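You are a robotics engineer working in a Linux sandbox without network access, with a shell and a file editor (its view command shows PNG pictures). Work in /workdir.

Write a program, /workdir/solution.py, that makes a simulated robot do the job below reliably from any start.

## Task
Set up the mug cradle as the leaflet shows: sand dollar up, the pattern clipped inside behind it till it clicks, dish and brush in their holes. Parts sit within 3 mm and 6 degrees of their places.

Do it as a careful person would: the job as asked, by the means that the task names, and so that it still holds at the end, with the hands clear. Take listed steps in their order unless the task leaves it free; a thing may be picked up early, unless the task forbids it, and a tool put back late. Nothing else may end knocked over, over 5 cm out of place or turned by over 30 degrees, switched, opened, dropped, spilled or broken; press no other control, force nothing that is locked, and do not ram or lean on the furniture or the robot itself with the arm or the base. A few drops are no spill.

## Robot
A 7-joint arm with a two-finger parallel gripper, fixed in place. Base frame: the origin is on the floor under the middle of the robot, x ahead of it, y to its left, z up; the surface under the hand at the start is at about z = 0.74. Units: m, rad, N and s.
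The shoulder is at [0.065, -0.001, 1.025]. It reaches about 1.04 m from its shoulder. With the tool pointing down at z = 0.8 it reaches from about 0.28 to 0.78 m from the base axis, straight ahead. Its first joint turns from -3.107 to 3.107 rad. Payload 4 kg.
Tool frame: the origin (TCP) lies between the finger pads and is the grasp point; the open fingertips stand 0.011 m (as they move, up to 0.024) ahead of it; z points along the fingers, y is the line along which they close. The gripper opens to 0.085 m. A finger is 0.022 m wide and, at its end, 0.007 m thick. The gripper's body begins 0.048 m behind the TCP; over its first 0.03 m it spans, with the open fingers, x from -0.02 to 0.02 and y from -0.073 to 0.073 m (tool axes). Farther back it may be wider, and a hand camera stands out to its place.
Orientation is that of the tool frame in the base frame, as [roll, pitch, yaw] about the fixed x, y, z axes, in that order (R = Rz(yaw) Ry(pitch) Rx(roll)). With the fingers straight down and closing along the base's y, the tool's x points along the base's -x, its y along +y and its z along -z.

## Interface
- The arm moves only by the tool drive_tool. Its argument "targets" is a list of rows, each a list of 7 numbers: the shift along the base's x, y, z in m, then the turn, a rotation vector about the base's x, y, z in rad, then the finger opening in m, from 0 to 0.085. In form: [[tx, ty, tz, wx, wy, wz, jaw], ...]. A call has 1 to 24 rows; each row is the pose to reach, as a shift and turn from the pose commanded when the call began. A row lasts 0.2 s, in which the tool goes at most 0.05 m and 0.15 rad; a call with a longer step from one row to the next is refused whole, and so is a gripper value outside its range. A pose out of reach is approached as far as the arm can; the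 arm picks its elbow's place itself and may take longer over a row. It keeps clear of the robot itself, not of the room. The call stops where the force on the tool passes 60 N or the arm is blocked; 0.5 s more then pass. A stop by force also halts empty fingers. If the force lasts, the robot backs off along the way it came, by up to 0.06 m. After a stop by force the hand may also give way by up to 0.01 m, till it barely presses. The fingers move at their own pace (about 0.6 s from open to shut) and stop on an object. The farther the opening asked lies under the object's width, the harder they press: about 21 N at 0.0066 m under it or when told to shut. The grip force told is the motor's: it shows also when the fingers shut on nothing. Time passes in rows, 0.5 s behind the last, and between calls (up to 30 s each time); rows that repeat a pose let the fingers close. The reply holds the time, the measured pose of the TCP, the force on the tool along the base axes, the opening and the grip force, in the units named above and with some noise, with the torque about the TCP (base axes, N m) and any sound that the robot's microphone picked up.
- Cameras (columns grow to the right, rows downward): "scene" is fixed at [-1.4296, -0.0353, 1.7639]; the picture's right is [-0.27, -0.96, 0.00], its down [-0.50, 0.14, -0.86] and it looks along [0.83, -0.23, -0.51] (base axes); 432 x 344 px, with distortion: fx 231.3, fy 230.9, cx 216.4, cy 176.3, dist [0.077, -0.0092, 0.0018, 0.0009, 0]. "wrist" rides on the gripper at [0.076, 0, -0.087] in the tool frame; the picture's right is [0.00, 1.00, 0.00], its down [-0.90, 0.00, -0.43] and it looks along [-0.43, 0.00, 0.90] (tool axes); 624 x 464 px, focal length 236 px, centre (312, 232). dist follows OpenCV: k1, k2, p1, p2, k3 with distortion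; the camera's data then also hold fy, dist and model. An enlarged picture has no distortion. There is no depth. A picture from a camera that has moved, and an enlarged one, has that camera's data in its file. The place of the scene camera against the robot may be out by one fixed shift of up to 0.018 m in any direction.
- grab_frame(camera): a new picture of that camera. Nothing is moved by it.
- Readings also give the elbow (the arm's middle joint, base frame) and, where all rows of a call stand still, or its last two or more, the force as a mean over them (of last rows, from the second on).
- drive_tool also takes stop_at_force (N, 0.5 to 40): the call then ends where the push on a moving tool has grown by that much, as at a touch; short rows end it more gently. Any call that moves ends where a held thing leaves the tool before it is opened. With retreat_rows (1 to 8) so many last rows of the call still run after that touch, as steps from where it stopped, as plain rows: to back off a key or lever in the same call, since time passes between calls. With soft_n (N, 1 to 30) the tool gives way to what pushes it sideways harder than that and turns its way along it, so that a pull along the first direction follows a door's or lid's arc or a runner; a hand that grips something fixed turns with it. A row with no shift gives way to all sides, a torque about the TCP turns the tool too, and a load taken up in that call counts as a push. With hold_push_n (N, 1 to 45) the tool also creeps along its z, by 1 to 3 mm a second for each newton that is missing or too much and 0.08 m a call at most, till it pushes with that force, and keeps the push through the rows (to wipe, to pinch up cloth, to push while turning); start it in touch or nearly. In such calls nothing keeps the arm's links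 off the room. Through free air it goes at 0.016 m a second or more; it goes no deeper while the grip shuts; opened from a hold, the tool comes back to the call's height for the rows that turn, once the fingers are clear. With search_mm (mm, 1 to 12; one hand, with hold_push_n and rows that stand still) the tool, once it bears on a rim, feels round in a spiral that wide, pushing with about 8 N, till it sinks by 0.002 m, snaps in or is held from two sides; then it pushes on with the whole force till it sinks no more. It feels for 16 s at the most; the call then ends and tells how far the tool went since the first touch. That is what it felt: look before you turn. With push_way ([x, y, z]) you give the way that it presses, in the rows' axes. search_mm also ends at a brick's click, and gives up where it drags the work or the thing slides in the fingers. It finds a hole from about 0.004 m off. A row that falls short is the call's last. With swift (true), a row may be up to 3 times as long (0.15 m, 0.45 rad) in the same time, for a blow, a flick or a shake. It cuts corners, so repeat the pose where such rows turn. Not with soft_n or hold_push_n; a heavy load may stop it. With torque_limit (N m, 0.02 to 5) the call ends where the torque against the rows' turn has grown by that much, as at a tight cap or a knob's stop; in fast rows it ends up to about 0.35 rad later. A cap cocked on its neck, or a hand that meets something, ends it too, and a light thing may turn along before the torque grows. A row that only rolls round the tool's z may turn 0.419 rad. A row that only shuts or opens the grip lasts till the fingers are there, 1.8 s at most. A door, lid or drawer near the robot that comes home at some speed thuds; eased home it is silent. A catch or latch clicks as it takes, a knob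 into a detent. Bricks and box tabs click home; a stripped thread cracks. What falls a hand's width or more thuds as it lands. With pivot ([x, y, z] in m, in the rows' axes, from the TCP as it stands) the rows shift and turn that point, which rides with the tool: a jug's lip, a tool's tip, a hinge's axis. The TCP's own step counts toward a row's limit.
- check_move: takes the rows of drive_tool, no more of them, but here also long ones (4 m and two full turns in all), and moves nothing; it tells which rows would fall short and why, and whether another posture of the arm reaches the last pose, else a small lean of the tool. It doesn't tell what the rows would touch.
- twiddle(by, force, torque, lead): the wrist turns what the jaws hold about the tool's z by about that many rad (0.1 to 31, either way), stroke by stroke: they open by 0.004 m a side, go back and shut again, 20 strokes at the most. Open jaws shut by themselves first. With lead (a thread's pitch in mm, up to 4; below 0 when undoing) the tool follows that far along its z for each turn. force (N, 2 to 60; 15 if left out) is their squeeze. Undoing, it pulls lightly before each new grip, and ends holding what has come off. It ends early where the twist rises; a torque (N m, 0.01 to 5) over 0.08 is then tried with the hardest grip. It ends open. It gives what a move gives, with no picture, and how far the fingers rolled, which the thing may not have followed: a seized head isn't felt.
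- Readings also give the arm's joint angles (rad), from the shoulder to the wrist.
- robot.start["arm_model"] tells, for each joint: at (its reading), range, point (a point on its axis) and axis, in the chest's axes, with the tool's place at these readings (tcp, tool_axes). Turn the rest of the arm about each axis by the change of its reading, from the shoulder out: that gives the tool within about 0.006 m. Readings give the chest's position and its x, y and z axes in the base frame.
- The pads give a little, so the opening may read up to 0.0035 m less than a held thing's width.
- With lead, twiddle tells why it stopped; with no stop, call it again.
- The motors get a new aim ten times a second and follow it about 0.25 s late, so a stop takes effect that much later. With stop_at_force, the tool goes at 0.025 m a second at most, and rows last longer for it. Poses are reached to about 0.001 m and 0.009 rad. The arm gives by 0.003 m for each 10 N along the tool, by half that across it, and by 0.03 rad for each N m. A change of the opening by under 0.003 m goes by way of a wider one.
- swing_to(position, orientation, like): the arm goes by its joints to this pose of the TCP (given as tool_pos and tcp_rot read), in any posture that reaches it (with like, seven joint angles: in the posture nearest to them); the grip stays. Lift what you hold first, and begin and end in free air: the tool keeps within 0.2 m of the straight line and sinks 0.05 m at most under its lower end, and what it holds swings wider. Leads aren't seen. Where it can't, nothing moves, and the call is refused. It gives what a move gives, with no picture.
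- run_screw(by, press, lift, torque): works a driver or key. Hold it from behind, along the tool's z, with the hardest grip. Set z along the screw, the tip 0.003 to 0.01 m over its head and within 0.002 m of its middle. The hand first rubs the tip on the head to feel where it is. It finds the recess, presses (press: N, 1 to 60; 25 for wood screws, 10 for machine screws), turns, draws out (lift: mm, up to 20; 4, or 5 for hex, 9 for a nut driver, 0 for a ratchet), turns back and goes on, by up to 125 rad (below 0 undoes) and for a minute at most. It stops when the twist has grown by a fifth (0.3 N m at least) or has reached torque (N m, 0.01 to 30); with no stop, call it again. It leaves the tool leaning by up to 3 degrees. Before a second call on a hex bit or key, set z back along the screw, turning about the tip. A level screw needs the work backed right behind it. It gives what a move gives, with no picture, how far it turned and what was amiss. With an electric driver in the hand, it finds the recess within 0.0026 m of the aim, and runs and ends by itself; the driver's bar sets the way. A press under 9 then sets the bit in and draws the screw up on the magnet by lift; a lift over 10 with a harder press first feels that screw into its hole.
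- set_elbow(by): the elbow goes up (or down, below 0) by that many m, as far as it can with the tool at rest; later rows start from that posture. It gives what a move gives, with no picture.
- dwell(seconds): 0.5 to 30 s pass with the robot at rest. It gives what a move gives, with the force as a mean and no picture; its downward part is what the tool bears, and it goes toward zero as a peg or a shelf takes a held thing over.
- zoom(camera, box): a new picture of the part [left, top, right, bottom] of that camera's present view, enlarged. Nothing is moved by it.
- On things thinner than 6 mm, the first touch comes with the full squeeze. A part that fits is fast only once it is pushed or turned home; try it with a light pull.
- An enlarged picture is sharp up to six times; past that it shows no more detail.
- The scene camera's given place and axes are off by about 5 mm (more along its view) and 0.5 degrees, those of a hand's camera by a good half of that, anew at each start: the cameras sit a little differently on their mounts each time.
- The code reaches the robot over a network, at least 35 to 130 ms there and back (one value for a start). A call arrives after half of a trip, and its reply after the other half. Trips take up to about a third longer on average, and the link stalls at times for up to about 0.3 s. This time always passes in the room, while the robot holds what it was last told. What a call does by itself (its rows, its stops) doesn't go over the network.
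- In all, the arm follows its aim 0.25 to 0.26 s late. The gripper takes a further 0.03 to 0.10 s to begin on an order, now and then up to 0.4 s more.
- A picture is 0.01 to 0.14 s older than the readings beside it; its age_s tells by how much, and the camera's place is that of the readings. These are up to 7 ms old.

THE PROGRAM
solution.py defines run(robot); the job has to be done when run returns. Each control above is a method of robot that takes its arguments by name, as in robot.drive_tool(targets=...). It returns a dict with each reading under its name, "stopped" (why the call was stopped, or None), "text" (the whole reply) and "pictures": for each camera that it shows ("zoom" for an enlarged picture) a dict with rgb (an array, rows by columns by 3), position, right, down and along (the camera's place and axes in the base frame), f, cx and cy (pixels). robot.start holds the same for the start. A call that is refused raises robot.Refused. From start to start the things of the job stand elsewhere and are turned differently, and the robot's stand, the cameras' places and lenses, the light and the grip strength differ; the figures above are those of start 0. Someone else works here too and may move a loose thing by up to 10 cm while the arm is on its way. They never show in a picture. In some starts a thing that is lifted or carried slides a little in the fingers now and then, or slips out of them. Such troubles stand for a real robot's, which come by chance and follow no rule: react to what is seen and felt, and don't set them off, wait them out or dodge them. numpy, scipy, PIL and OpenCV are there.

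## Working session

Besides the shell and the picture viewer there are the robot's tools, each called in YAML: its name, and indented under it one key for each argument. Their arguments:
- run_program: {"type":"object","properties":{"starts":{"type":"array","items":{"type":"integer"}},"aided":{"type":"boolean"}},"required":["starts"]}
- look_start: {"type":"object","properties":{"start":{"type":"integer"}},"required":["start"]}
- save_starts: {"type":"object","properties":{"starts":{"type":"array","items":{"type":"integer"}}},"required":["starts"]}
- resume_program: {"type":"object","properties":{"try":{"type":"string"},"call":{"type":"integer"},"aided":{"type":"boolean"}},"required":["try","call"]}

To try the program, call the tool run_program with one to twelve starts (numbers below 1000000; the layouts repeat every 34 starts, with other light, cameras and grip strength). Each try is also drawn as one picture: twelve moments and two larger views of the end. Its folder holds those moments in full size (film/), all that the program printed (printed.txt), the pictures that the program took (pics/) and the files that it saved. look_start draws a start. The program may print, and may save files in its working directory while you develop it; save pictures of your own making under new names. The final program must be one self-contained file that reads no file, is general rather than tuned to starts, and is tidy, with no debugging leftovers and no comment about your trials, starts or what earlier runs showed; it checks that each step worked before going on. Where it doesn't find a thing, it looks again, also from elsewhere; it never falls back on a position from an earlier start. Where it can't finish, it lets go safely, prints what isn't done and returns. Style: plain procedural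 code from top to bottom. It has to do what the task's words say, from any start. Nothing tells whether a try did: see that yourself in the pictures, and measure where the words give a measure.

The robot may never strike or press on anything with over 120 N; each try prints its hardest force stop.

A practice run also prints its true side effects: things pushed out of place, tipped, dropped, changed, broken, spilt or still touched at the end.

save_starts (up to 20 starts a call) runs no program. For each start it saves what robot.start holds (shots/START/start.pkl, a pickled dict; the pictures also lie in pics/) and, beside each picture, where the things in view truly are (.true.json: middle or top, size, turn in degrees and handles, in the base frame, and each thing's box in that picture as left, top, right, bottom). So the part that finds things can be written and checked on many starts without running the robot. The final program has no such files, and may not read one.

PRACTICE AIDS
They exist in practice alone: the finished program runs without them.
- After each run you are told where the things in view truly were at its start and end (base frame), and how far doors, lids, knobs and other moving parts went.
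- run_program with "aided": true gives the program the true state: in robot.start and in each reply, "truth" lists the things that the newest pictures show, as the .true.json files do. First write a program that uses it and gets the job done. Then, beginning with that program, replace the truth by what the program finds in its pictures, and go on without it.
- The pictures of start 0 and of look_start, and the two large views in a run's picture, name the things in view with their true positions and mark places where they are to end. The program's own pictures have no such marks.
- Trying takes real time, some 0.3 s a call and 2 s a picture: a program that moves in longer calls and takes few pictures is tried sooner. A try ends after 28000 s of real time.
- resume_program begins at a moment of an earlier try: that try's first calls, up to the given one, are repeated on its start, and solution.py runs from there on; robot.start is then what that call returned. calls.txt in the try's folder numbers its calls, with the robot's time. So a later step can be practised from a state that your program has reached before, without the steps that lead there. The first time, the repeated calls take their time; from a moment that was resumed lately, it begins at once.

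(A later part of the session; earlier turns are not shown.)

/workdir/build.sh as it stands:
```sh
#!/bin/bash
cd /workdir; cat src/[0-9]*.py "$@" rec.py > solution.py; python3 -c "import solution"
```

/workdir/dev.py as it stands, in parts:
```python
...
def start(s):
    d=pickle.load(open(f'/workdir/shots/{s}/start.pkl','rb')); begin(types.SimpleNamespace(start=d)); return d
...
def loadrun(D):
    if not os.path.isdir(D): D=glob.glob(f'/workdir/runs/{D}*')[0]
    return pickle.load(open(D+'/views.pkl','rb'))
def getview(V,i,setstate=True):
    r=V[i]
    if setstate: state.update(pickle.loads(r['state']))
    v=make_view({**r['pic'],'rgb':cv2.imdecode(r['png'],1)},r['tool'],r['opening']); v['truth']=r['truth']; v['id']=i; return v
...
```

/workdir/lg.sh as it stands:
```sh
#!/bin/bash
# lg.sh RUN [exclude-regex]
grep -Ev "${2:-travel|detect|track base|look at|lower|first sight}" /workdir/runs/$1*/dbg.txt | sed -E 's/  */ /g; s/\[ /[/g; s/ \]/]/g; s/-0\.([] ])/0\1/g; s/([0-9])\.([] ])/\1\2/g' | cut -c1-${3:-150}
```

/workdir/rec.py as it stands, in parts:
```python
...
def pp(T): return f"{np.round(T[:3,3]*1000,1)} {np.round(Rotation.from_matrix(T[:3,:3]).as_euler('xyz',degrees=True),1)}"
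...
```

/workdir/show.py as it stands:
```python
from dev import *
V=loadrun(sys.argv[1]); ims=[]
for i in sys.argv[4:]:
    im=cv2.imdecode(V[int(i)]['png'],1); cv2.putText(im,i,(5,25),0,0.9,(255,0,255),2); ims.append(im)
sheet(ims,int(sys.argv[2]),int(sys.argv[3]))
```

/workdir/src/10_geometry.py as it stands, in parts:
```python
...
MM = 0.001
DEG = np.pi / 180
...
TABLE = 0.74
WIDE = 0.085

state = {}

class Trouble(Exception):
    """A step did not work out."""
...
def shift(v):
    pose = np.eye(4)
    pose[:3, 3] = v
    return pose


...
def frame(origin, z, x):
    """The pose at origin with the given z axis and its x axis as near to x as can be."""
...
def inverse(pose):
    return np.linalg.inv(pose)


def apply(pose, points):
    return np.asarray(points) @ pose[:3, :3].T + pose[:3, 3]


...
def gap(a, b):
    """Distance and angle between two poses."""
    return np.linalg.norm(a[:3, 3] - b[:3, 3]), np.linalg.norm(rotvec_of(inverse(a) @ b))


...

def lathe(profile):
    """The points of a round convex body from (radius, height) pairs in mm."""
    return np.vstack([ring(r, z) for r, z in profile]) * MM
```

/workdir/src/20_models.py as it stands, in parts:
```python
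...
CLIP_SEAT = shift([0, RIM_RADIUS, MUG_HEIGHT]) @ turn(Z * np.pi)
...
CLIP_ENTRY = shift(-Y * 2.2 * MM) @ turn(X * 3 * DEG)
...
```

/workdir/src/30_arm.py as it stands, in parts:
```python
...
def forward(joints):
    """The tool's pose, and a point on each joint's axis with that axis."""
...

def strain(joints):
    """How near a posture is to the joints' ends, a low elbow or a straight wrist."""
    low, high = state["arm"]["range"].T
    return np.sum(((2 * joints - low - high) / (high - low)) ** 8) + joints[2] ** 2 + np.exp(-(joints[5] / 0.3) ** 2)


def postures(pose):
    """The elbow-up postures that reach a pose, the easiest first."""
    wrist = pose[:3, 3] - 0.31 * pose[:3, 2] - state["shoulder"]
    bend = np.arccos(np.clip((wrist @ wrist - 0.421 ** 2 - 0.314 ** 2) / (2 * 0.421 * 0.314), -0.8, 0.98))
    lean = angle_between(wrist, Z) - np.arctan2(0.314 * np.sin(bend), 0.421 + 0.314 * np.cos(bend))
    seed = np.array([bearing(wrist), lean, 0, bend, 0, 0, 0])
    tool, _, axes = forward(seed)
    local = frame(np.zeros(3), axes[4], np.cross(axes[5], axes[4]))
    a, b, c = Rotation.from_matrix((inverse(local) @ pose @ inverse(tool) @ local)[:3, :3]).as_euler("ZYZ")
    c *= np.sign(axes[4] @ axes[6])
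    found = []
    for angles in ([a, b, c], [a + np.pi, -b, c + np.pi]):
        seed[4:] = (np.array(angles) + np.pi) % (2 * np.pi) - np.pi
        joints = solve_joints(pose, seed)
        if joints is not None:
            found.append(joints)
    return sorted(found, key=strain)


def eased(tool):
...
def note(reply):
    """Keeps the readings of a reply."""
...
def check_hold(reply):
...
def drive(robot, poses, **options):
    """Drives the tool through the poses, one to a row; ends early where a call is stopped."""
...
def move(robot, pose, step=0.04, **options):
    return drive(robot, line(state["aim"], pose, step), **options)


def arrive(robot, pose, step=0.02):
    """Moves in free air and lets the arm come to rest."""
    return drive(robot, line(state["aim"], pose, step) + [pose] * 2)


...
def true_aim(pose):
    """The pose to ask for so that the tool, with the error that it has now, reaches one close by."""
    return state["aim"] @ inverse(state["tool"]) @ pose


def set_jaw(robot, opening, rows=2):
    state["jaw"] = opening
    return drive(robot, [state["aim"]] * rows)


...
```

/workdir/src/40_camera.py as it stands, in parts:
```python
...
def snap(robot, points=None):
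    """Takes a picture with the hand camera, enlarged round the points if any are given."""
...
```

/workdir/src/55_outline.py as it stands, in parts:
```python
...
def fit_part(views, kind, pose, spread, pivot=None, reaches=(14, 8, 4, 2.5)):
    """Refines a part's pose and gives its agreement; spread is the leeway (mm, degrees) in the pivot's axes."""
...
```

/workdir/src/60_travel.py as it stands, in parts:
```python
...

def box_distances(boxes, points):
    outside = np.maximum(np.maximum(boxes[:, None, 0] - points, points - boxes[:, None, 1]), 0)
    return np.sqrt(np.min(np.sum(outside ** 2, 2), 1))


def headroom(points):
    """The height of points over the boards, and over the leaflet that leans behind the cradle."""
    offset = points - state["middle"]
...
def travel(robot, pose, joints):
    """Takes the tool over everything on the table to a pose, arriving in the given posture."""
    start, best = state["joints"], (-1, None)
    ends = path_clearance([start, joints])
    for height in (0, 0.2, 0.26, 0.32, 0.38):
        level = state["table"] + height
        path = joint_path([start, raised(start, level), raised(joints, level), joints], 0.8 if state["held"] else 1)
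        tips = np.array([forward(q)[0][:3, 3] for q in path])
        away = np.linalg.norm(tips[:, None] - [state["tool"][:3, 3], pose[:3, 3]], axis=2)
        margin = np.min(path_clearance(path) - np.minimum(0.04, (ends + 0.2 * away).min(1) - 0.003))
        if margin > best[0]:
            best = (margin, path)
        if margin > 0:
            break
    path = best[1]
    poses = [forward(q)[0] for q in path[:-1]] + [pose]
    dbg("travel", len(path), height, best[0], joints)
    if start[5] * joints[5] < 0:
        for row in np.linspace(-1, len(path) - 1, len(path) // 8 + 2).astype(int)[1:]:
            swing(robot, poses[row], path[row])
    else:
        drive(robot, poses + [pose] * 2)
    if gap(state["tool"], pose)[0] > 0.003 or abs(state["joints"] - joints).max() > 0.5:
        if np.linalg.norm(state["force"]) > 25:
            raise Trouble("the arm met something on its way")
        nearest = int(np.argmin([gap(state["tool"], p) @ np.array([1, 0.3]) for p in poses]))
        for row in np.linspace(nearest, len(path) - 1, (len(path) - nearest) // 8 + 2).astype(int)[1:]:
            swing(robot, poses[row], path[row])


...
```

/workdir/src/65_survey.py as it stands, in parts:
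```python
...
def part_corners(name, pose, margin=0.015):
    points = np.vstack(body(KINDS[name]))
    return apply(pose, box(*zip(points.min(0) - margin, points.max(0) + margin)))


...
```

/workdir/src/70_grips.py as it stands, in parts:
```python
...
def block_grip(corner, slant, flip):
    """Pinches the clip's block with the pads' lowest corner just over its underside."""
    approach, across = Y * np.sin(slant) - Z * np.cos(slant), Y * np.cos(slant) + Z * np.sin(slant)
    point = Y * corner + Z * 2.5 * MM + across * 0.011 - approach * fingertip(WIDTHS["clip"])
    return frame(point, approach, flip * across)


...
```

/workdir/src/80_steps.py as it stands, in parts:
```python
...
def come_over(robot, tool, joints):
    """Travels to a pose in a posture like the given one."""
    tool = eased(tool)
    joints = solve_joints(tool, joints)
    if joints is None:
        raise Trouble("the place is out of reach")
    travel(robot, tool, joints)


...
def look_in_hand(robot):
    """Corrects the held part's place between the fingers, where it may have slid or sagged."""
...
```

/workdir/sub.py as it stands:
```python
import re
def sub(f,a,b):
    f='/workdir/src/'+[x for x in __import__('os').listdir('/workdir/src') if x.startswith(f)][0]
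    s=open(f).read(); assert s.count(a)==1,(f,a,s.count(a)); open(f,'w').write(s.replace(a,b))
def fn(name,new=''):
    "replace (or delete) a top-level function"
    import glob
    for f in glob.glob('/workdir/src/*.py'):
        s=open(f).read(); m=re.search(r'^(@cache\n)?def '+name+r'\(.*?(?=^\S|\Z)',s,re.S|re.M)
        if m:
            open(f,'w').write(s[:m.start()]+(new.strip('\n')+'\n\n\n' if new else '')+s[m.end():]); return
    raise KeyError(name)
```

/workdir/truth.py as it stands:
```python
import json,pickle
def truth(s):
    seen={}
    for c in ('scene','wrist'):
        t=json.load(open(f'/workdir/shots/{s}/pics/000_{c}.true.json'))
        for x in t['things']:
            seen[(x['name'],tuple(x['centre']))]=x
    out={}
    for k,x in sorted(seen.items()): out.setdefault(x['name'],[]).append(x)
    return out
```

View /workdir/pics/a.png

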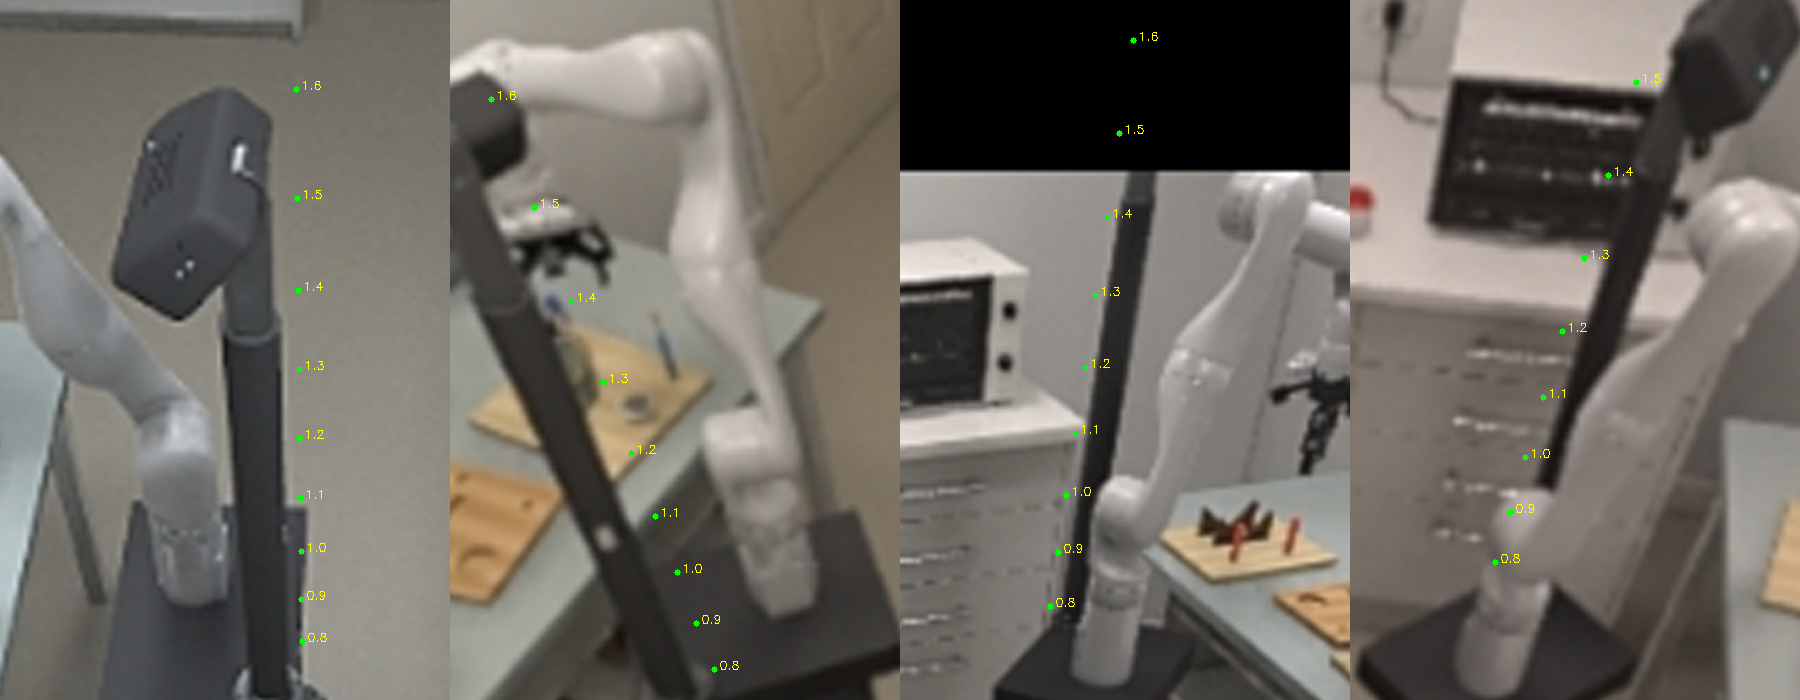

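```bash
cd /workdir && cat > e.py <<'E'
from sub import *
fn('strain','''
def strain(joints):
    """How near a posture is to the joints' ends, a low elbow, a straight wrist or the robot's own mast."""
    low, high = state["arm"]["range"].T
    points = forward(joints)[1]
    room = box_distances(MAST, np.vstack([points[2], np.linspace(points[3], points[5], 5), points[6]])).min()
    return (np.sum(((2 * joints - low - high) / (high - low)) ** 8) + joints[2] ** 2 + np.exp(-(joints[5] / 0.3) ** 2)
            + (max(0.1 - room, 0) / 0.035) ** 2)
''')
fn('box_distances')
sub('10','''def lathe(profile):''','''def box_distances(boxes, points):
    """For each box, given by its low and high corner, the distance to the nearest of the points."""
    outside = np.maximum(np.maximum(boxes[:, None, 0] - points, points - boxes[:, None, 1]), 0)
    return np.sqrt(np.min(np.sum(outside ** 2, 2), 1))


def lathe(profile):''')
sub('10','''WIDE = 0.085
''','''WIDE = 0.085
MAST = np.array([[(-0.075, 0.145, 0.7), (-0.025, 0.195, 1.6)], [(-0.06, 0.07, 1.49), (0.05, 0.27, 1.62)]])
''')
fn('swing','''
def swing(robot, poses, path):
    """Follows a path by the joints, in stages; one that the robot refuses is left out."""
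    for row in np.linspace(-1, len(path) - 1, len(path) // 8 + 2).astype(int)[1:]:
        orientation = Rotation.from_matrix(poses[row][:3, :3]).as_euler("xyz").tolist()
        try:
            reply = note(robot.swing_to(position=poses[row][:3, 3].tolist(), orientation=orientation, like=path[row].tolist()))
        except robot.Refused:
            continue
        state["aim"] = state["tool"] if reply["stopped"] else poses[row]
        check_hold(reply)
        if reply["stopped"]:
            raise Trouble("the arm met something on its way")
''')
sub('60','''    if start[5] * joints[5] < 0:
        for row in np.linspace(-1, len(path) - 1, len(path) // 8 + 2).astype(int)[1:]:
            swing(robot, poses[row], path[row])
    else:
        drive(robot, poses + [pose] * 2)
    if gap(state["tool"], pose)[0] > 0.003 or abs(state["joints"] - joints).max() > 0.5:
        if np.linalg.norm(state["force"]) > 25:
            raise Trouble("the arm met something on its way")
        nearest = int(np.argmin([gap(state["tool"], p) @ np.array([1, 0.3]) for p in poses]))
        for row in np.linspace(nearest, len(path) - 1, (len(path) - nearest) // 8 + 2).astype(int)[1:]:
            swing(robot, poses[row], path[row])
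''','''    if start[5] * joints[5] < 0:
        swing(robot, poses, path)
    elif drive(robot, poses + [pose] * 2)["stopped"]:
        raise Trouble("the arm met something on its way")
    elif gap(state["tool"], pose) @ np.array([1, 0.1]) > 0.006 or abs(state["joints"] - joints)[4:].max() > 2:
        nearest = int(np.argmin([gap(state["tool"], p) @ np.array([1, 0.3]) for p in poses]))
        swing(robot, poses[nearest:], path[nearest:])
''')
sub('80','''    if joints is None:
        raise Trouble("the place is out of reach")
    travel(robot, tool, joints)
''','''    if joints is not None:
        travel(robot, tool, joints)
    if gap(state["tool"], tool) @ np.array([1, 0.1]) > 0.01:
        raise Trouble("the place is out of reach")
''')
E
python3 e.py; for s in 5 7 11; do echo == $s; ./lg.sh 021_start$s "travel|detect|look at|lower|first sight|tap|track|press|peg|saddle" 130 | awk '/PLAN mug/{f=1} f' | cut -c1-100; done
```

```text
== 5
[c132 v46] PLAN mug 1.228 [-52.7 13.1 91.6] [-173.9 -34.8 -103.5] [0.01 0.67 0.02 1.53 -0.81 0.81 1.
[c139 v48] gripped 0.0057 [-0.4 0.8 0.4]
[c144 v50] in hand [-0.4 0 -0.2] [0.7 -1.1 -0.9] 1 3.96
[c147 v52] in hand [0.5 -0.2 -0.1] [-0.5 -0.6 0] 0.9242 1.447
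[c159 v55] inspect mug [-0.3 0.1 -0.1] [0.3 0.6 0] 0.995
[c165 v58] PLAN clip 2.371 [0 -7 27.9] [-180 -40 90] [0.11 0.76 0.03 1.26 -0.58 0.74 1.06] [0.31 1.0
[c173 v60] gripped 0.0159 [0.8 -0.4 0.2]
[c178 v62] in hand [0.1 0.9 0.2] [-0.1 -0.1 -0.1] 0.973 1.008
[c183 v65] in hand [-0.1 -0.6 0.8] [-1.5 0.1 0.1] 0.9211 2.547
[c192 v65] ! ['heard: snap']
[c195 v66] in hand [-1.6 -1.8 -1.1] [-0.9 0.4 -0.6] 0.9524 3.907
[c207 v69] inspect mug [0.7 0.4 -2.4] [0.6 -0.2 0.4] 0.94
[c207 v69] inspect clip [0.1 -0.4 1] [-0.6 -0.6 0.4] 0.7743
[c207 v69] TROUBLE the mug cannot be gripped as it lies
[c207 v69] TROUBLE the mug cannot be gripped as it lies
== 7
[c138 v46] PLAN mug 1.806 [-52.7 13.1 91.6] [-173.9 -34.8 -103.5] [-0.53 0.39 0.02 2.06 -1.14 0.44 1
[c145 v48] gripped 0.0059 [-0.1 1.1 0.8]
[c150 v50] in hand [-0.4 -4.5 -3.1] [-1 -0.5 -0.1] 0.9565 6.353
[c153 v52] in hand [0.4 -0.1 -0.1] [-0.2 -0.4 -0.1] 0.8676 0.9539
[c165 v55] inspect mug [-0.3 -0.2 -1.3] [0.4 0.4 -0.7] 0.9442
[c171 v58] PLAN clip 4.581 [0 6.7 28] [-180 -10 90] [-0.35 0.93 0 0.82 0.1 1.58 -2.68] [-0.53 0.88 0
[c179 v60] gripped 0.0161 [-0.3 0 0.1]
[c185 v62] in hand [-0.1 2.5 0.6] [2.5 -0.1 -0.2] 0.888 5.383
[c190 v65] in hand [-0.1 0.2 0.2] [-0.1 -0.1 -0.1] 0.8898 0.331
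[c197 v65] ! ['heard: snap']
[c200 v66] in hand [0.3 -3.1 1.9] [-2.6 -0.2 -0.1] 0.9057 5.634
[c213 v69] inspect mug [0.1 0 2] [1 -0.1 -0.1] 0.9369
[c213 v69] inspect clip [0.1 0 0.6] [-0.6 -1.3 0.3] 0.7437
[c213 v69] PLAN dish 1.31 [0 4.3 35.4] [180 15 90] [-0.22 0.59 0 1.71 0.12 1.08 0.33] [0.11 0.43 0.0
[c220 v71] gripped 0.0495 [-0.4 -0.8 0.8]
[c225 v73] in hand [-0.1 -0.2 -0.3] [-0.4 0 0] 0.956 0.5144
[c228 v75] in hand [-0.2 -0.4 -0.5] [-0.4 0.1 0] 0.837 0.8143
[c235 v76] PLAN brush 0.3672 [0 0 104.5] [180 0 90] [-0.52 0.37 0 1.72 -0.01 1.06 -0.7] [0.21 0.44 0
[c242 v78] gripped 0.012 [-0.3 0 0.4]
[c246 v80] in hand [0.4 2.5 -3.3] [1.4 -0.2 0] 0.859 4.326
[c249 v82] in hand [0 -0.3 -2] [0 0 0] 0.7419 1.987
[c261 v85] inspect mug [0.2 -0.3 2.5] [1 -0.1 -0.1] 0.9171
[c261 v85] inspect clip [-0.1 -0.2 0.4] [-0.6 -1.4 0.2] 0.7289
[c261 v85] inspect dish [0.9 0.3 -0.4] [-0.2 0.2 0] 1
[c261 v85] inspect brush [0.2 -0.8 -0.4] [-0.3 0.1 -0.1] 0.6828
[c261 v85] TROUBLE the mug cannot be gripped as it lies
[c261 v85] TROUBLE the mug cannot be gripped as it lies
== 11
[c131 v42] PLAN mug 3.283 [-54.9 0.5 97] [-171.3 -54.7 -92.1] [0 0.6 0 2.01 -1.48 0.91 2.38] [1 0.94
[c138 v44] gripped 0.0066 [-0.1 -0.1 -0.2]
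[c143 v46] in hand [3.5 -23.8 4.2] [-11.6 -2.1 1.7] 1 28.3
[c146 v48] in hand [-0.7 -1.5 1] [-1.9 -0.1 0.1] 1 3.451
[c151 v48] ! ['out of reach, approached as far as the arm can: row 2 (row 2: joint 6 at its end (1 i
[c158 v51] inspect mug [0 -0.3 -1.3] [-0.9 -2.3 -1.8] 0.9231
[c164 v54] PLAN clip 4.386 [0 -13.7 22.9] [-180 -64 90] [0.16 0.58 -0.02 2.1 0.88 -0.65 -0.41] [1.15
[c173 v56] gripped 0.0159 [0.4 -0.6 -0.1]
[c180 v58] in hand [-0.1 -0.8 1.9] [0.5 0 0] 0.9589 2.295
[c185 v61] in hand [0 2.1 -4.1] [-1.5 0 0] 0.8333 5.235
[c196 v61] ! ['heard: snap']
[c199 v62] in hand [0.1 0.6 1.9] [-1.5 0.5 0.8] 0.5398 5.216
[c211 v65] inspect mug [0.7 -1.9 1.1] [-0.7 -1.7 -0.9] 0.9098
[c211 v65] inspect clip [-0.7 0.9 0.9] [-1.2 -1.5 -0.3] 0.8561
[c211 v65] TROUBLE the mug cannot be gripped as it lies
[c211 v65] TROUBLE the mug cannot be gripped as it lies
```

```bash
cd /workdir && cat > ev.py <<'E'
# true final places in the cradle's frame, from the truth recorded in aided runs
from dev import *
for D in sorted(glob.glob(f'/workdir/runs/{sys.argv[1]}*'),key=lambda d:int(d.split('start')[1])):
    V=loadrun(D); T={}
    for r in V:
        for x in r['truth'] or []:
            if x['name'] in('cradle base','frosted glass mug','pattern clip'): T[x['name']]=x
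    if len(T)<3 or len(V)<40: continue
    b=T['cradle base']; getview(V,len(V)-1); B=shift([*b['centre'][:2],0.76])@frame(np.zeros(3),Z,state['base'][:3,0])
    m=T['frosted glass mug']; print(D.split('/')[-1],'mug',apply(inverse(B),m['centre'])*1e3,m['foot_top_z'],'clip',apply(inverse(B),T['pattern clip']['centre'])*1e3,'base err',apply(inverse(B),state['base'][:3,3])[:2]*1e3)
print(m)
E
python3 ev.py 02; for s in 5 7; do ./lg.sh 021_start$s "travel|detect|look at|first sight|tap|peg|saddle" 130 | awk '/snap/{f=1} f' | head -8; done; ./lg.sh 021_start11 "travel|detect|look at|first sight|tap|peg|saddle" 230 | awk '/c146 /{f=1} f' | head -34
```

```text
021_start0 mug [-35.26   9.05  77.  ] [0.775, 0.899] clip [-16.  -11.5 129. ] base err [0.03 0.22]
021_start1 mug [-36.     9.01  77.  ] [0.775, 0.899] clip [-16. -12. 129.] base err [ 0.23 -0.05]
020_start2 mug [-43.42   8.    77.  ] [0.775, 0.899] clip [-24.46 -12.14 129.  ] base err [ 0.72 -0.07]
020_start3 mug [-34.28   8.6   77.  ] [0.775, 0.899] clip [ 60.95 -12.3  139.  ] base err [ 1.14 -0.  ]
021_start3 mug [-36.3    7.78  77.  ] [0.775, 0.899] clip [-16.55 -12.29 129.  ] base err [0.32 0.06]
021_start5 mug [-36.52   8.68  77.  ] [0.775, 0.899] clip [-17.23 -12.01 129.  ] base err [ 0.63 -0.17]
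020_start6 mug [-33.93   8.52  77.  ] [0.775, 0.899] clip [-15.57 -11.3  129.  ] base err [0.88 0.44]
021_start7 mug [-31.32   7.83  77.  ] [0.775, 0.899] clip [-12.54 -12.48 129.  ] base err [ 0.49 -0.11]
021_start9 mug [-36.     7.98  77.  ] [0.775, 0.899] clip [-16.99 -12.01 129.  ] base err [-0.33  0.18]
021_start10 mug [-23.32   7.83  72.  ] [0.757, 0.907] clip [376.45 127.91 127.  ] base err [0.43 0.07]
021_start11 mug [-34.76   7.28  77.  ] [0.775, 0.899] clip [-15.69 -12.28 130.  ] base err [ 0.04 -0.33]
021_start12 mug [-35.89   9.04  85.  ] [0.784, 0.906] clip [-16.49 -11.36 137.  ] base err [-0.24 -0.14]
{'name': 'frosted glass mug', 'centre': [0.361, 0.443, 0.845], 'size': [0.153, 0.112, 0.094], 'yaw': 142.0, 'tilt': 83, 'foot_top_z': [0.784, 0.906]}
[c192 v65] ! ['heard: snap']
[c193 v65] press 16 7.388 [0.77 -15.73 10] snap
[c195 v66] in hand [-1.6 -1.8 -1.1] [-0.9 0.4 -0.6] 0.9524 3.907
[c199 v66] lower [-0.4 0.48 0.6] [-0.6 0.6 -2.5]
[c207 v69] track base True [0.1 0.1 0] [0 0 0] 0.9249
[c207 v69] inspect mug [0.7 0.4 -2.4] [0.6 -0.2 0.4] 0.94
[c207 v69] inspect clip [0.1 -0.4 1] [-0.6 -0.6 0.4] 0.7743
[c207 v69] TROUBLE the mug cannot be gripped as it lies
[c197 v65] ! ['heard: snap']
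[c198 v65] press 12 8.335 [0.95 -14.1 9.92] snap
[c200 v66] in hand [0.3 -3.1 1.9] [-2.6 -0.2 -0.1] 0.9057 5.634
[c204 v66] lower [-0.23 1 2.43] [0.6 0.4 -1.5]
[c213 v69] track base True [-0.1 0 0] [0 0 0] 0.9024
[c213 v69] inspect mug [0.1 0 2] [1 -0.1 -0.1] 0.9369
[c213 v69] inspect clip [0.1 0 0.6] [-0.6 -1.3 0.3] 0.7437
[c213 v69] PLAN dish 1.31 [0 4.3 35.4] [180 15 90] [-0.22 0.59 0 1.71 0.12 1.08 0.33] [0.11 0.43 0.03 2.08 -0.36 0.77 -0.89]
[c146 v48] in hand [-0.7 -1.5 1] [-1.9 -0.1 0.1] 1 3.451
[c150 v48] lower [0.01 -0.8 4.49] [-0.7 -0.4 -1]
[c151 v48] ! ['out of reach, approached as far as the arm can: row 2 (row 2: joint 6 at its end (1 is at the shoulder); short by 0.004 m and 0.0 rad)']
[c158 v51] track base True [-0.4 0.5 0] [0 0 -0.1] 0.8962
[c158 v51] inspect mug [0 -0.3 -1.3] [-0.9 -2.3 -1.8] 0.9231
[c164 v54] PLAN clip 4.386 [0 -13.7 22.9] [-180 -64 90] [0.16 0.58 -0.02 2.1 0.88 -0.65 -0.41] [1.15 1.01 0 0.64 0.03 1.8 0.02]
[c173 v56] gripped 0.0159 [0.4 -0.6 -0.1]
[c179 v57] track base False [0.6 0.2 0] [0 0 0] 1
[c180 v58] in hand [-0.1 -0.8 1.9] [0.5 0 0] 0.9589 2.295
[c185 v61] in hand [0 2.1 -4.1] [-1.5 0 0] 0.8333 5.235
[c187 v61] press 0 -1 [0.42 1.12 -0.12] None
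[c188 v61] press 2 0.5857 [0.02 0.49 0.4] None
[c189 v61] press 4 2.21 [0 -2.21 1.62] None
[c190 v61] press 6 3.688 [0 -4.69 2.75] None
[c191 v61] press 8 5.029 [0.28 -6.11 3.95] None
[c192 v61] press 10 6.471 [0.63 -7.92 5.19] None
[c193 v61] press 12 7.947 [0.35 -8.34 5.59] None
[c194 v61] press 14 9.47 [0.1 -10.82 7.36] None
[c195 v61] press 16 11.06 [1.16 -12.15 8.27] None
[c196 v61] press 18 12.68 [1.44 -13.65 10.37] None
[c196 v61] ! ['heard: snap']
[c197 v61] press 20 14.67 [1.6 -15.14 11.54] snap
[c199 v62] in hand [0.1 0.6 1.9] [-1.5 0.5 0.8] 0.5398 5.216
[c203 v62] lower [-0.02 1.01 -1.78] [0.9 0.3 -2.4]
[c211 v65] track base True [0.1 0 0] [0 0 0] 0.8546
[c211 v65] inspect mug [0.7 -1.9 1.1] [-0.7 -1.7 -0.9] 0.9098
[c211 v65] inspect clip [-0.7 0.9 0.9] [-1.2 -1.5 -0.3] 0.8561
[c211 v65] TROUBLE the mug cannot be gripped as it lies
[c211 v65] TROUBLE the mug cannot be gripped as it lies
```

```bash
cd /workdir && for s in 020_start2 020_start6 021_start0 021_start1 021_start9; do echo == $s; ./lg.sh $s | grep -E "inspect (mug|clip)" | cut -c1-80; done;  ./lg.sh 021_start10 "travel|detect|look at|lower|first sight|tap|track|peg|saddle" 200 | awk '/inspect mug/{f=1} f' | grep '^\[' | cut -c1-140 | head -60
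```

```text
== 020_start2
[c165 v55] inspect mug [0.1 -0.3 1.1] [0.5 0.2 0.1] 1
[c210 v69] inspect mug [-0.1 0.3 -8.3] [0.2 -0.3 -0.3] 0.9676
[c210 v69] inspect clip [-0.1 0.5 0.5] [1.7 0.5 0.6] 0.7091
[c261 v85] inspect mug [0.3 0.6 -8.5] [0.4 -0.4 -0.1] 0.9553
[c261 v85] inspect clip [-0.2 0.7 0.5] [1.2 0.4 0] 0.6921
== 020_start6
[c160 v50] inspect mug [0.8 -0.7 -0.4] [0.5 0 0.7] 0.9886
[c206 v64] inspect mug [1.2 -0.5 -1] [0.9 -0.4 0.4] 0.9253
[c206 v64] inspect clip [-0.2 -0.5 1.4] [3.9 -0.6 -0.1] 0.6787
[c254 v80] inspect mug [1.2 -0.1 -1] [0.8 -0.4 0.5] 0.936
[c254 v80] inspect clip [-0.5 0.1 0.8] [2.1 -0.4 1.5] 0.7257
== 021_start0
[c148 v55] inspect mug [-0.9 -0.7 0.2] [0.2 0.5 -0.5] 0.9746
[c193 v69] inspect mug [0.9 -0.8 -0.8] [0.2 0 0.5] 0.9543
[c193 v69] inspect clip [0 0.4 0.7] [-0.7 0.6 -0.7] 0.8302
[c283 v87] inspect mug [0.6 -0.4 -0.6] [0.2 -0.1 0.1] 0.9741
[c283 v87] inspect clip [-0.1 0.4 0.4] [-0.5 0.1 -0.7] 0.8236
== 021_start1
/workdir/runs/021_start1/dbg.txt:[c138 v50] inspect mug [0.1 -0.2 0.5] [0.4 0.2 
/workdir/runs/021_start1/dbg.txt:[c187 v64] inspect mug [0.9 -0.4 -1.5] [0.6 -0.
/workdir/runs/021_start1/dbg.txt:[c187 v64] inspect clip [0 -0.5 1] [-0.7 -0.9 0
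/workdir/runs/021_start1/dbg.txt:[c235 v80] inspect mug [0.8 -0.5 -1.5] [0.6 -0.
/workdir/runs/021_start1/dbg.txt:[c235 v80] inspect clip [-0.1 -0.5 1.1] [-0.8 -
/workdir/runs/021_start10/dbg.txt:[c144 v50] inspect mug [0.9 -0.7 2.2] [0.8 0.1
/workdir/runs/021_start10/dbg.txt:[c171 v59] inspect mug [0.8 -0.7 0.6] [0.6 -0.
/workdir/runs/021_start11/dbg.txt:[c158 v51] inspect mug [0 -0.3 -1.3] [-0.9 -2.
/workdir/runs/021_start11/dbg.txt:[c211 v65] inspect mug [0.7 -1.9 1.1] [-0.7 -1
/workdir/runs/021_start11/dbg.txt:[c211 v65] inspect clip [-0.7 0.9 0.9] [-1.2 -
/workdir/runs/021_start12/dbg.txt:[c144 v51] inspect mug [-0.1 -0.3 -0.4] [-0.1 
== 021_start9
[c140 v50] inspect mug [-0.4 -0.8 1.1] [0.6 0.5 0.3] 0.9839
[c189 v64] inspect mug [0.8 -0.1 -1.2] [0.5 -0.4 0.2] 0.9153
[c189 v64] inspect clip [-0.1 -0.1 1.2] [-1.1 -1 0.1] 0.7758
[c238 v80] inspect mug [1 -0.4 -1.1] [0.7 -0.5 0.3] 0.9362
[c238 v80] inspect clip [-0.1 -0.5 1] [-0.7 -1 -0.1] 0.7724
[c144 v50] inspect mug [0.9 -0.7 2.2] [0.8 0.1 0.6] 0.9946
[c144 v50] PLAN mug 0.7196 [-52.7 13.5 92.9] [-173.5 -39.8 -104.2] [0.47 0.63 0.01 1.82 -0.78 1.17 -0.92] [0.54 0.56 0.01 1.83 -0.78 1.17 -1
[c152 v52] gripped 0.0064 [2.2 3 1.4]
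[c156 v54] in hand [0 -1.2 0.8] [-0.2 -1.2 -0.9] 1 4.728
[c159 v56] in hand [0.5 -0.3 -0.1] [-0.5 -0.6 -0.1] 0.971 1.368
[c171 v59] inspect mug [0.8 -0.7 0.6] [0.6 -0.1 0.5] 0.9945
[c177 v62] PLAN clip 3.165 [0 5.1 28.8] [-180 -20 90] [0.27 0.71 0.01 1.33 -0.34 0.79 0.76] [0.25 0.92 0.01 1.51 -0.88 1.54 -0.58]
[c184 v64] gripped 0.0157 [-0.4 -0.8 -0.7]
[c189 v66] in hand [0.1 1.1 -5.7] [-0.9 0.1 0.2] 0.9691 6.116
[c194 v69] in hand [0 0.1 0.1] [-0.1 0 0.1] 0.9565 0.2015
[c196 v69] press 0 -1 [-0.15 2.1 -0.52] None
[c197 v69] press 2 0.6526 [-0.15 -1.42 1.33] None
[c198 v69] press 4 2.193 [-0.24 -3.75 3] None
[c199 v69] press 6 3.804 [-0.88 -5.37 3.71] None
[c200 v69] press 8 5.317 [-0.31 -7.17 5.38] None
[c201 v69] press 10 7.006 [0 -9.92 7.13] None
[c202 v69] press 12 8.703 [0.7 -12.26 8.77] None
[c203 v69] press 14 10.46 [0.7 -15.58 10.59] None
[c204 v69] press 16 12.13 [-0.12 -13.3 7.95] None
[c205 v69] press 18 13.42 [0.18 -14.4 7.94] None
[c206 v69] press 20 14.47 [0.41 -13.32 8.65] None
[c207 v69] press 22 15.98 [-0.56 -14.47 9.5] None
[c210 v70] in hand [0.1 -0.1 -3] [1.7 0 -0.1] 0.5285 3.72
[c211 v71] TROUBLE the mug is not where it was
[c214 v72] in hand [0 -5.5 7.6] [7.1 0 0] 0.674 12.29
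[c214 v72] ! ['stopped in row 9: the held thing left the tool; the commanded pose is now the measured one']
[c215 v72] Traceback (most recent call last):
```

```bash
cd /workdir && sed -i 's#/workdir/runs/$1\*/dbg.txt#/workdir/runs/$1/dbg.txt#' lg.sh && sed -i "s#D=glob.glob(f'/workdir/runs/{D}\*')\[0\]#D=sorted(glob.glob(f'/workdir/runs/{D}*'))[0]#" dev.py && awk '$1>=195 && $1<=210' runs/021_start10/log.txt | sed -E 's/ q\[.*//' | cut -c1-150; python3 show.py 021_start10 3 600 64 66 69 70 71 72
```

```text
195 drive 8  t284.6 p[0.3401, 0.3743, 0.9015] F[0.5, -0.5, -1.1] M[-0.03, -0.01, -0.02] o0.0157 g19.8
196 drive 4  t286.0 p[0.3386, 0.3766, 0.8985] F[0.0, -0.1, -1.9] M[-0.13, -0.06, 0.03] o0.0157 g20.0
197 drive 4  t287.4 p[0.3378, 0.3777, 0.8966] F[1.2, -1.0, 2.3] M[0.02, 0.03, -0.02] o0.0157 g19.4
198 drive 4  t288.8 p[0.3369, 0.3789, 0.8965] F[0.7, -1.3, 3.5] M[0.09, 0.08, 0.03] o0.0157 g19.4
199 drive 4  t290.2 p[0.3355, 0.3793, 0.8952] F[2.5, -1.5, 4.9] M[0.12, 0.14, 0.01] o0.0157 g19.9
200 drive 4  t291.6 p[0.3348, 0.3804, 0.8945] F[3.2, -4.8, 7.0] M[0.15, 0.19, -0.03] o0.0157 g20.2
201 drive 4  t293.0 p[0.334, 0.3815, 0.8946] F[4.3, -4.6, 10.6] M[0.22, 0.23, 0.06] o0.0157 g19.6
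202 drive 4  t294.4 p[0.3329, 0.3826, 0.8944] F[4.2, -5.6, 13.5] M[0.16, 0.21, 0.03] o0.0157 g19.9
203 drive 4  t295.8 p[0.3324, 0.3836, 0.8942] F[5.1, -6.4, 16.2] M[0.24, 0.25, 0.01] o0.0157 g19.7
204 drive 4  t297.2 p[0.3292, 0.3861, 0.8902] F[3.9, -4.6, 14.7] M[0.21, 0.27, 0.01] o0.0157 g20.0
205 drive 4  t298.6 p[0.3285, 0.3871, 0.8878] F[4.8, -4.8, 14.9] M[0.19, 0.19, 0.03] o0.0157 g19.0
206 drive 4  t300.0 p[0.3277, 0.3877, 0.8872] F[4.5, -5.1, 14.6] M[0.17, 0.23, 0.03] o0.0157 g19.4
207 drive 4  t301.4 p[0.3266, 0.3886, 0.8855] F[5.6, -5.4, 15.1] M[0.15, 0.16, 0.02] o0.0154 g19.9
208 drive 17  t305.4 p[0.3499, 0.3658, 0.9022] F[-0.1, 0.2, -0.8] M[-0.05, -0.02, -0.03] o0.0154 g19.5
209 drive 10  t307.9 p[0.3933, 0.3208, 0.9051] F[0.8, -0.5, -0.5] M[0.01, 0.0, 0.02] o0.0154 g19.8
210 zoom 0 {'camera': 'wrist', 'box': [205, 214, 424, 376]}  install/clip_on/look_in_hand/snap
```

View /workdir/pics/a.png

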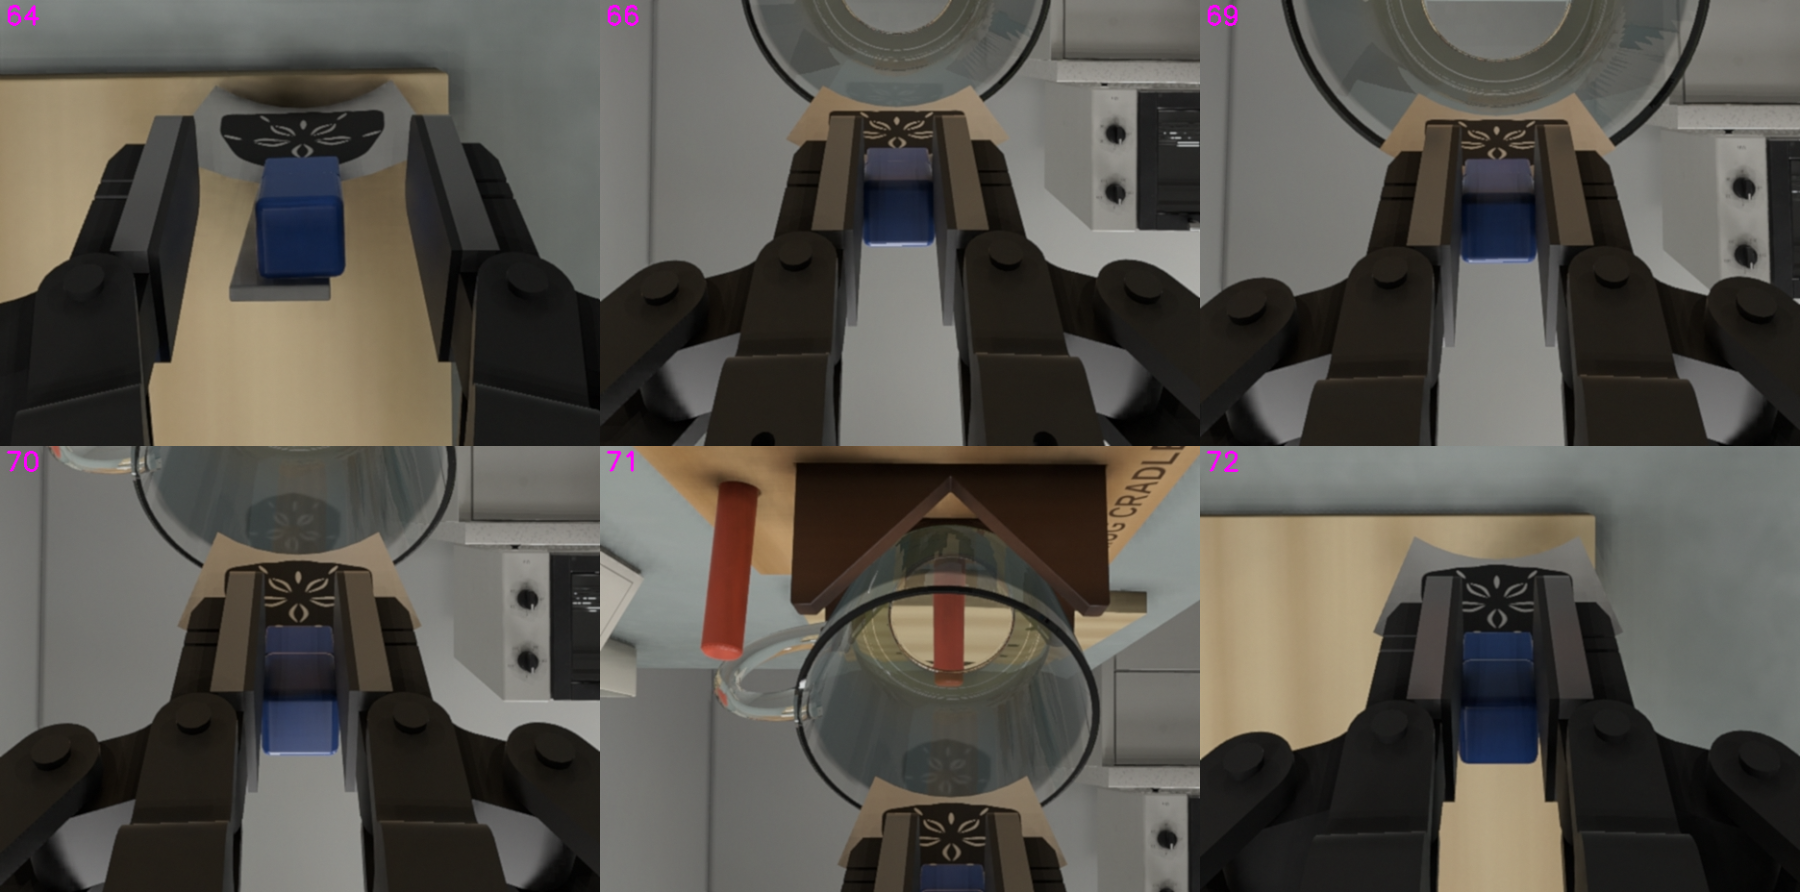

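```bash
cd /workdir && cat > mkres.py <<'E'
# mkres.py RUN VIEW : writes res.py with that view's state; prints the call to resume at
from dev import *
import base64,zlib
r=loadrun(sys.argv[1])[int(sys.argv[2])]
open('/workdir/res.py','w').write(f'''
def restore():
    import base64,zlib,pickle
    state.clear(); state.update(pickle.loads(zlib.decompress(base64.b64decode({base64.b64encode(zlib.compress(r['state']))!r}))))
''')
print('call',r['call'])
E
python3 mkres.py 021_start10 69
cat > x.py <<'E'
def run(robot):
    restore()
    seat=state["seen"]["mug"]@CLIP_SEAT
    grip, down = inverse(state["grip"]), -1
    move(robot, seat @ shift(Z * 3 * MM) @ CLIP_ENTRY @ grip, 0.002)
    for depth in np.arange(0, 26, 1.5):
        reply = drive(robot, [seat @ shift(np.array([0, down, -depth]) * MM) @ grip] * 4)
        force = seat[:3, :3].T @ reply.get("mean force", state["force"])
        at=apply(inverse(seat),(state["tool"]@state["grip"])[:3,3])*1e3
        print(depth, round(down,1), force[1:], at[1:], reply.get("heard"))
        if "snap" in str(reply.get("heard")) or force[2]>18: break
        down += np.clip((0.8 * force[2] + 1 + force[1]) / 3, -2, 2)+0.4
    look_in_hand(robot); snap(robot)
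E
./build.sh res.py x.py
```

```text
call 194
```

resume_program:
  try: "021_start10"
  call: 194
  aided: true

```text
start 10: the program ran to its end; ended at 310 s after 21 calls; force stops 0; side effects: cradle pattern is still touched; picture: runs/022_start10/film.png
truly, at the start (base frame, m): cradle base middle [0.317, 0.416, 0.75], turned -45.0 degrees; notched saddle middle [0.014, 0.696, 0.779], turned -50.0 degrees; red peg middle [0.054, 0.554, 0.787], turned -50.0 degrees; notched saddle middle [0.052, 0.65, 0.779], turned -50.0 degrees; red peg middle [0.147, 0.631, 0.787], turned -50.0 degrees; frosted glass mug middle [0.511, 0.264, 0.805], turned -27.0 degrees; paint dish middle [0.468, 0.158, 0.77], turned -47.0 degrees; chubby blue brush middle [0.533, 0.096, 0.821], turned -47.0 degrees; pattern clip middle [0.676, 0.243, 0.798], turned -46.0 degrees; mug board middle [0.535, 0.22, 0.789], turned -47.0 degrees; leaflet middle [0.542, 0.612, 0.873], turned -46.0 degrees
truly, at the end (base frame, m): cradle base middle [0.317, 0.416, 0.75], turned -45.0 degrees; notched saddle middle [0.308, 0.407, 0.783], turned 135.0 degrees; red peg middle [0.239, 0.477, 0.792], turned -101.0 degrees; notched saddle middle [0.268, 0.448, 0.784], turned -45.0 degrees; red peg middle [0.359, 0.483, 0.791], turned -55.0 degrees; frosted glass mug middle [0.287, 0.457, 0.838], turned -135.0 degrees; paint dish middle [0.468, 0.158, 0.77], turned -47.0 degrees; chubby blue brush middle [0.533, 0.096, 0.821], turned -47.0 degrees; pattern clip middle [0.284, 0.431, 0.891], turned -135.0 degrees; mug board middle [0.534, 0.219, 0.789], turned -47.0 degrees; leaflet middle [0.542, 0.612, 0.873], turned -46.0 degrees; cradle parts board middle [0.059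, 0.642, 0.749], turned -50.0 degrees
0.0 -1 [1.45 0.19] [-1.32  0.84] None
1.5 0.3 [-0.52  0.71] [ 0.22 -0.12] None
3.0 1.0 [-1.24  1.22] [-0.3  -1.98] None
4.5 1.7 [-3.54  3.11] [ 0.63 -1.74] None
6.0 2.0 [-3.59  2.76] [-0.13 -4.  ] None
7.5 2.3 [-4.63  3.55] [-0.35 -5.33] None
9.0 2.5 [-5.38  4.1 ] [-0.96 -7.18] None
10.5 2.5 [-5.08  3.98] [-1.21 -8.5 ] None
12.0 2.6 [-7.76  5.79] [-1.33 -9.13] None
13.5 2.3 [-8.67  6.72] [ -1.   -10.45] None
15.0 1.9 [-8.9   7.34] [ -1.72 -11.44] None
16.5 1.6 [-8.98  7.74] [ -1.87 -12.49] None
18.0 1.5 [-8.57  7.98] [ -1.85 -13.27] None
19.5 1.5 [-9.4  8. ] [ -2.43 -14.84] None
21.0 1.2 [-9.14  8.31] [ -2.75 -15.66] None
22.5 1.1 [-10.73   9.07] [ -3.1  -17.33] None
24.0 0.7 [-9.87  8.09] [ -3.88 -18.59] None
25.5 0.3 [-11.41   8.89] [ -4.28 -20.04] None
```

```bash
cd /workdir && grep -ho " g[12][0-9]\.[0-9]" runs/021_start*/log.txt >/dev/null; for d in runs/02[01]*; do echo -n "$(basename $d | cut -c10-):$(grep -o " g[12][0-9]\.[0-9]" $d/log.txt | tr -d ' g' | sort -n | awk '{a[NR]=$1} END{print a[int(NR/2)]}') "; done; cat > x.py <<'E'
def run(robot):
    restore()
    seat=state["seen"]["mug"]@CLIP_SEAT
    grip, down = inverse(state["grip"]), 0
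    move(robot, seat @ shift(Z * 3 * MM) @ CLIP_ENTRY @ grip, 0.002)
    r=arrive(robot, seat @ shift(-Z * 3 * MM) @ grip, 0.001); print(seat[:3,:3].T@r["mean force"])
    clip=state["tool"]@state["grip"]
    state["held"]=None
    set_jaw(robot,0.03)
    snap(robot,part_corners("clip",clip))
    g=block_grip(-3*MM,30*DEG,1)
    arrive(robot,clip@g,0.004); arrive(robot,true_aim(clip@g))
    print(pp(inverse(clip)@fit_part([snap(robot,part_corners("clip",clip))],"clip",clip,(2,2,2,3,3,3))[0]))
    set_jaw(robot,0)
    state["grip"]=inverse(state["tool"])@clip; state["held"]="clip"; grip=inverse(state["grip"])
    for depth in np.arange(0, 26, 2):
        reply = drive(robot, [seat @ shift(np.array([0, down, -depth]) * MM) @ grip] * 4)
        force = seat[:3, :3].T @ reply.get("mean force", state["force"])
        at=apply(inverse(seat),(state["tool"]@state["grip"])[:3,3])*1e3
        print(depth, round(down,1), force[1:], at[1:], reply.get("heard"))
        if np.linalg.norm(force)>30: break
        down += np.clip((1.4 * force[2] + 3 + force[1]) / 3, -2, 2)+0.6
    look_in_hand(robot); snap(robot)
E
./build.sh res.py x.py
```

```text
2:27.7 3: 6: 0:20.7 1:25.8 10:19.8 11:20.8 12:25.8 13: 3: 4: 5:23.7 7:20.7 8: 9:22.8 
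```

resume_program:
  try: "021_start10"
  call: 194

```text
start 10: the program ran to its end; ended at 311 s after 23 calls; force stops 0; side effects: cradle mug is still touched; cradle pattern is still touched; picture: runs/023_start10/film.png
truly, at the start (base frame, m): cradle base middle [0.317, 0.416, 0.75], turned -45.0 degrees; notched saddle middle [0.014, 0.696, 0.779], turned -50.0 degrees; red peg middle [0.054, 0.554, 0.787], turned -50.0 degrees; notched saddle middle [0.052, 0.65, 0.779], turned -50.0 degrees; red peg middle [0.147, 0.631, 0.787], turned -50.0 degrees; frosted glass mug middle [0.511, 0.264, 0.805], turned -27.0 degrees; paint dish middle [0.468, 0.158, 0.77], turned -47.0 degrees; chubby blue brush middle [0.533, 0.096, 0.821], turned -47.0 degrees; pattern clip middle [0.676, 0.243, 0.798], turned -46.0 degrees; mug board middle [0.535, 0.22, 0.789], turned -47.0 degrees; leaflet middle [0.542, 0.612, 0.873], turned -46.0 degrees
truly, at the end (base frame, m): cradle base middle [0.317, 0.416, 0.75], turned -45.0 degrees; notched saddle middle [0.306, 0.41, 0.784], turned 135.0 degrees; red peg middle [0.241, 0.475, 0.792], turned -96.0 degrees; notched saddle middle [0.267, 0.448, 0.784], turned -45.0 degrees; red peg middle [0.359, 0.483, 0.791], turned -55.0 degrees; frosted glass mug middle [0.291, 0.453, 0.838], turned -135.0 degrees; paint dish middle [0.468, 0.158, 0.77], turned -47.0 degrees; chubby blue brush middle [0.533, 0.096, 0.821], turned -47.0 degrees; pattern clip middle [0.291, 0.425, 0.889], turned -135.0 degrees; leaflet middle [0.542, 0.612, 0.873], turned -46.0 degrees; mug board middle [0.534, 0.219, 0.789], turned -47.0 degrees; cradle parts board middle [0.059, 0.642, 0.749], turned -50.0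 degrees
[-0.27 -1.58  1.64]
[-0.   1.8  2.7] [0.3 0.  0.4]
0 0 [-0.66 -0.02] [0.42 0.43] None
2 1.4 [-2.29  0.89] [ 0.03 -2.05] None
4 2.6 [-4.86  1.89] [ 0.05 -2.7 ] None
6 3.5 [-7.67  3.56] [ 0.11 -4.28] None
8 4.2 [-10.72   5.21] [-0.07 -5.69] None
10 4.6 [-10.65   5.84] [-0.46 -6.88] None
12 5.4 [-14.07   6.72] [-0.38 -8.32] None
14 5.5 [-14.18   7.51] [-0.83 -9.63] None
16 5.8 [-14.66   8.86] [ -0.98 -11.03] None
18 6.7 [-16.49   9.82] [ -0.91 -11.8 ] snap
20 7.4 [-18.34  11.98] [ -0.95 -13.08] None
22 8.5 [-20.43  13.16] [ -1.29 -14.21] None
24 9.4 [-23.4  15.1] [ -1.3  -15.58] None
```

```bash
cd /workdir && python3 - <<'E'
s=open('x.py').read()
s=s.replace('''    snap(robot,part_corners("clip",clip))
''','''    clip=fit_part([snap(robot,part_corners("clip",clip))],"clip",clip,(2,2,2,3,3,3))[0]; print(pp(inverse(seat)@clip))
''')
open('x.py','w').write(s)
E
./build.sh res.py x.py
```

```text
(no output)
```

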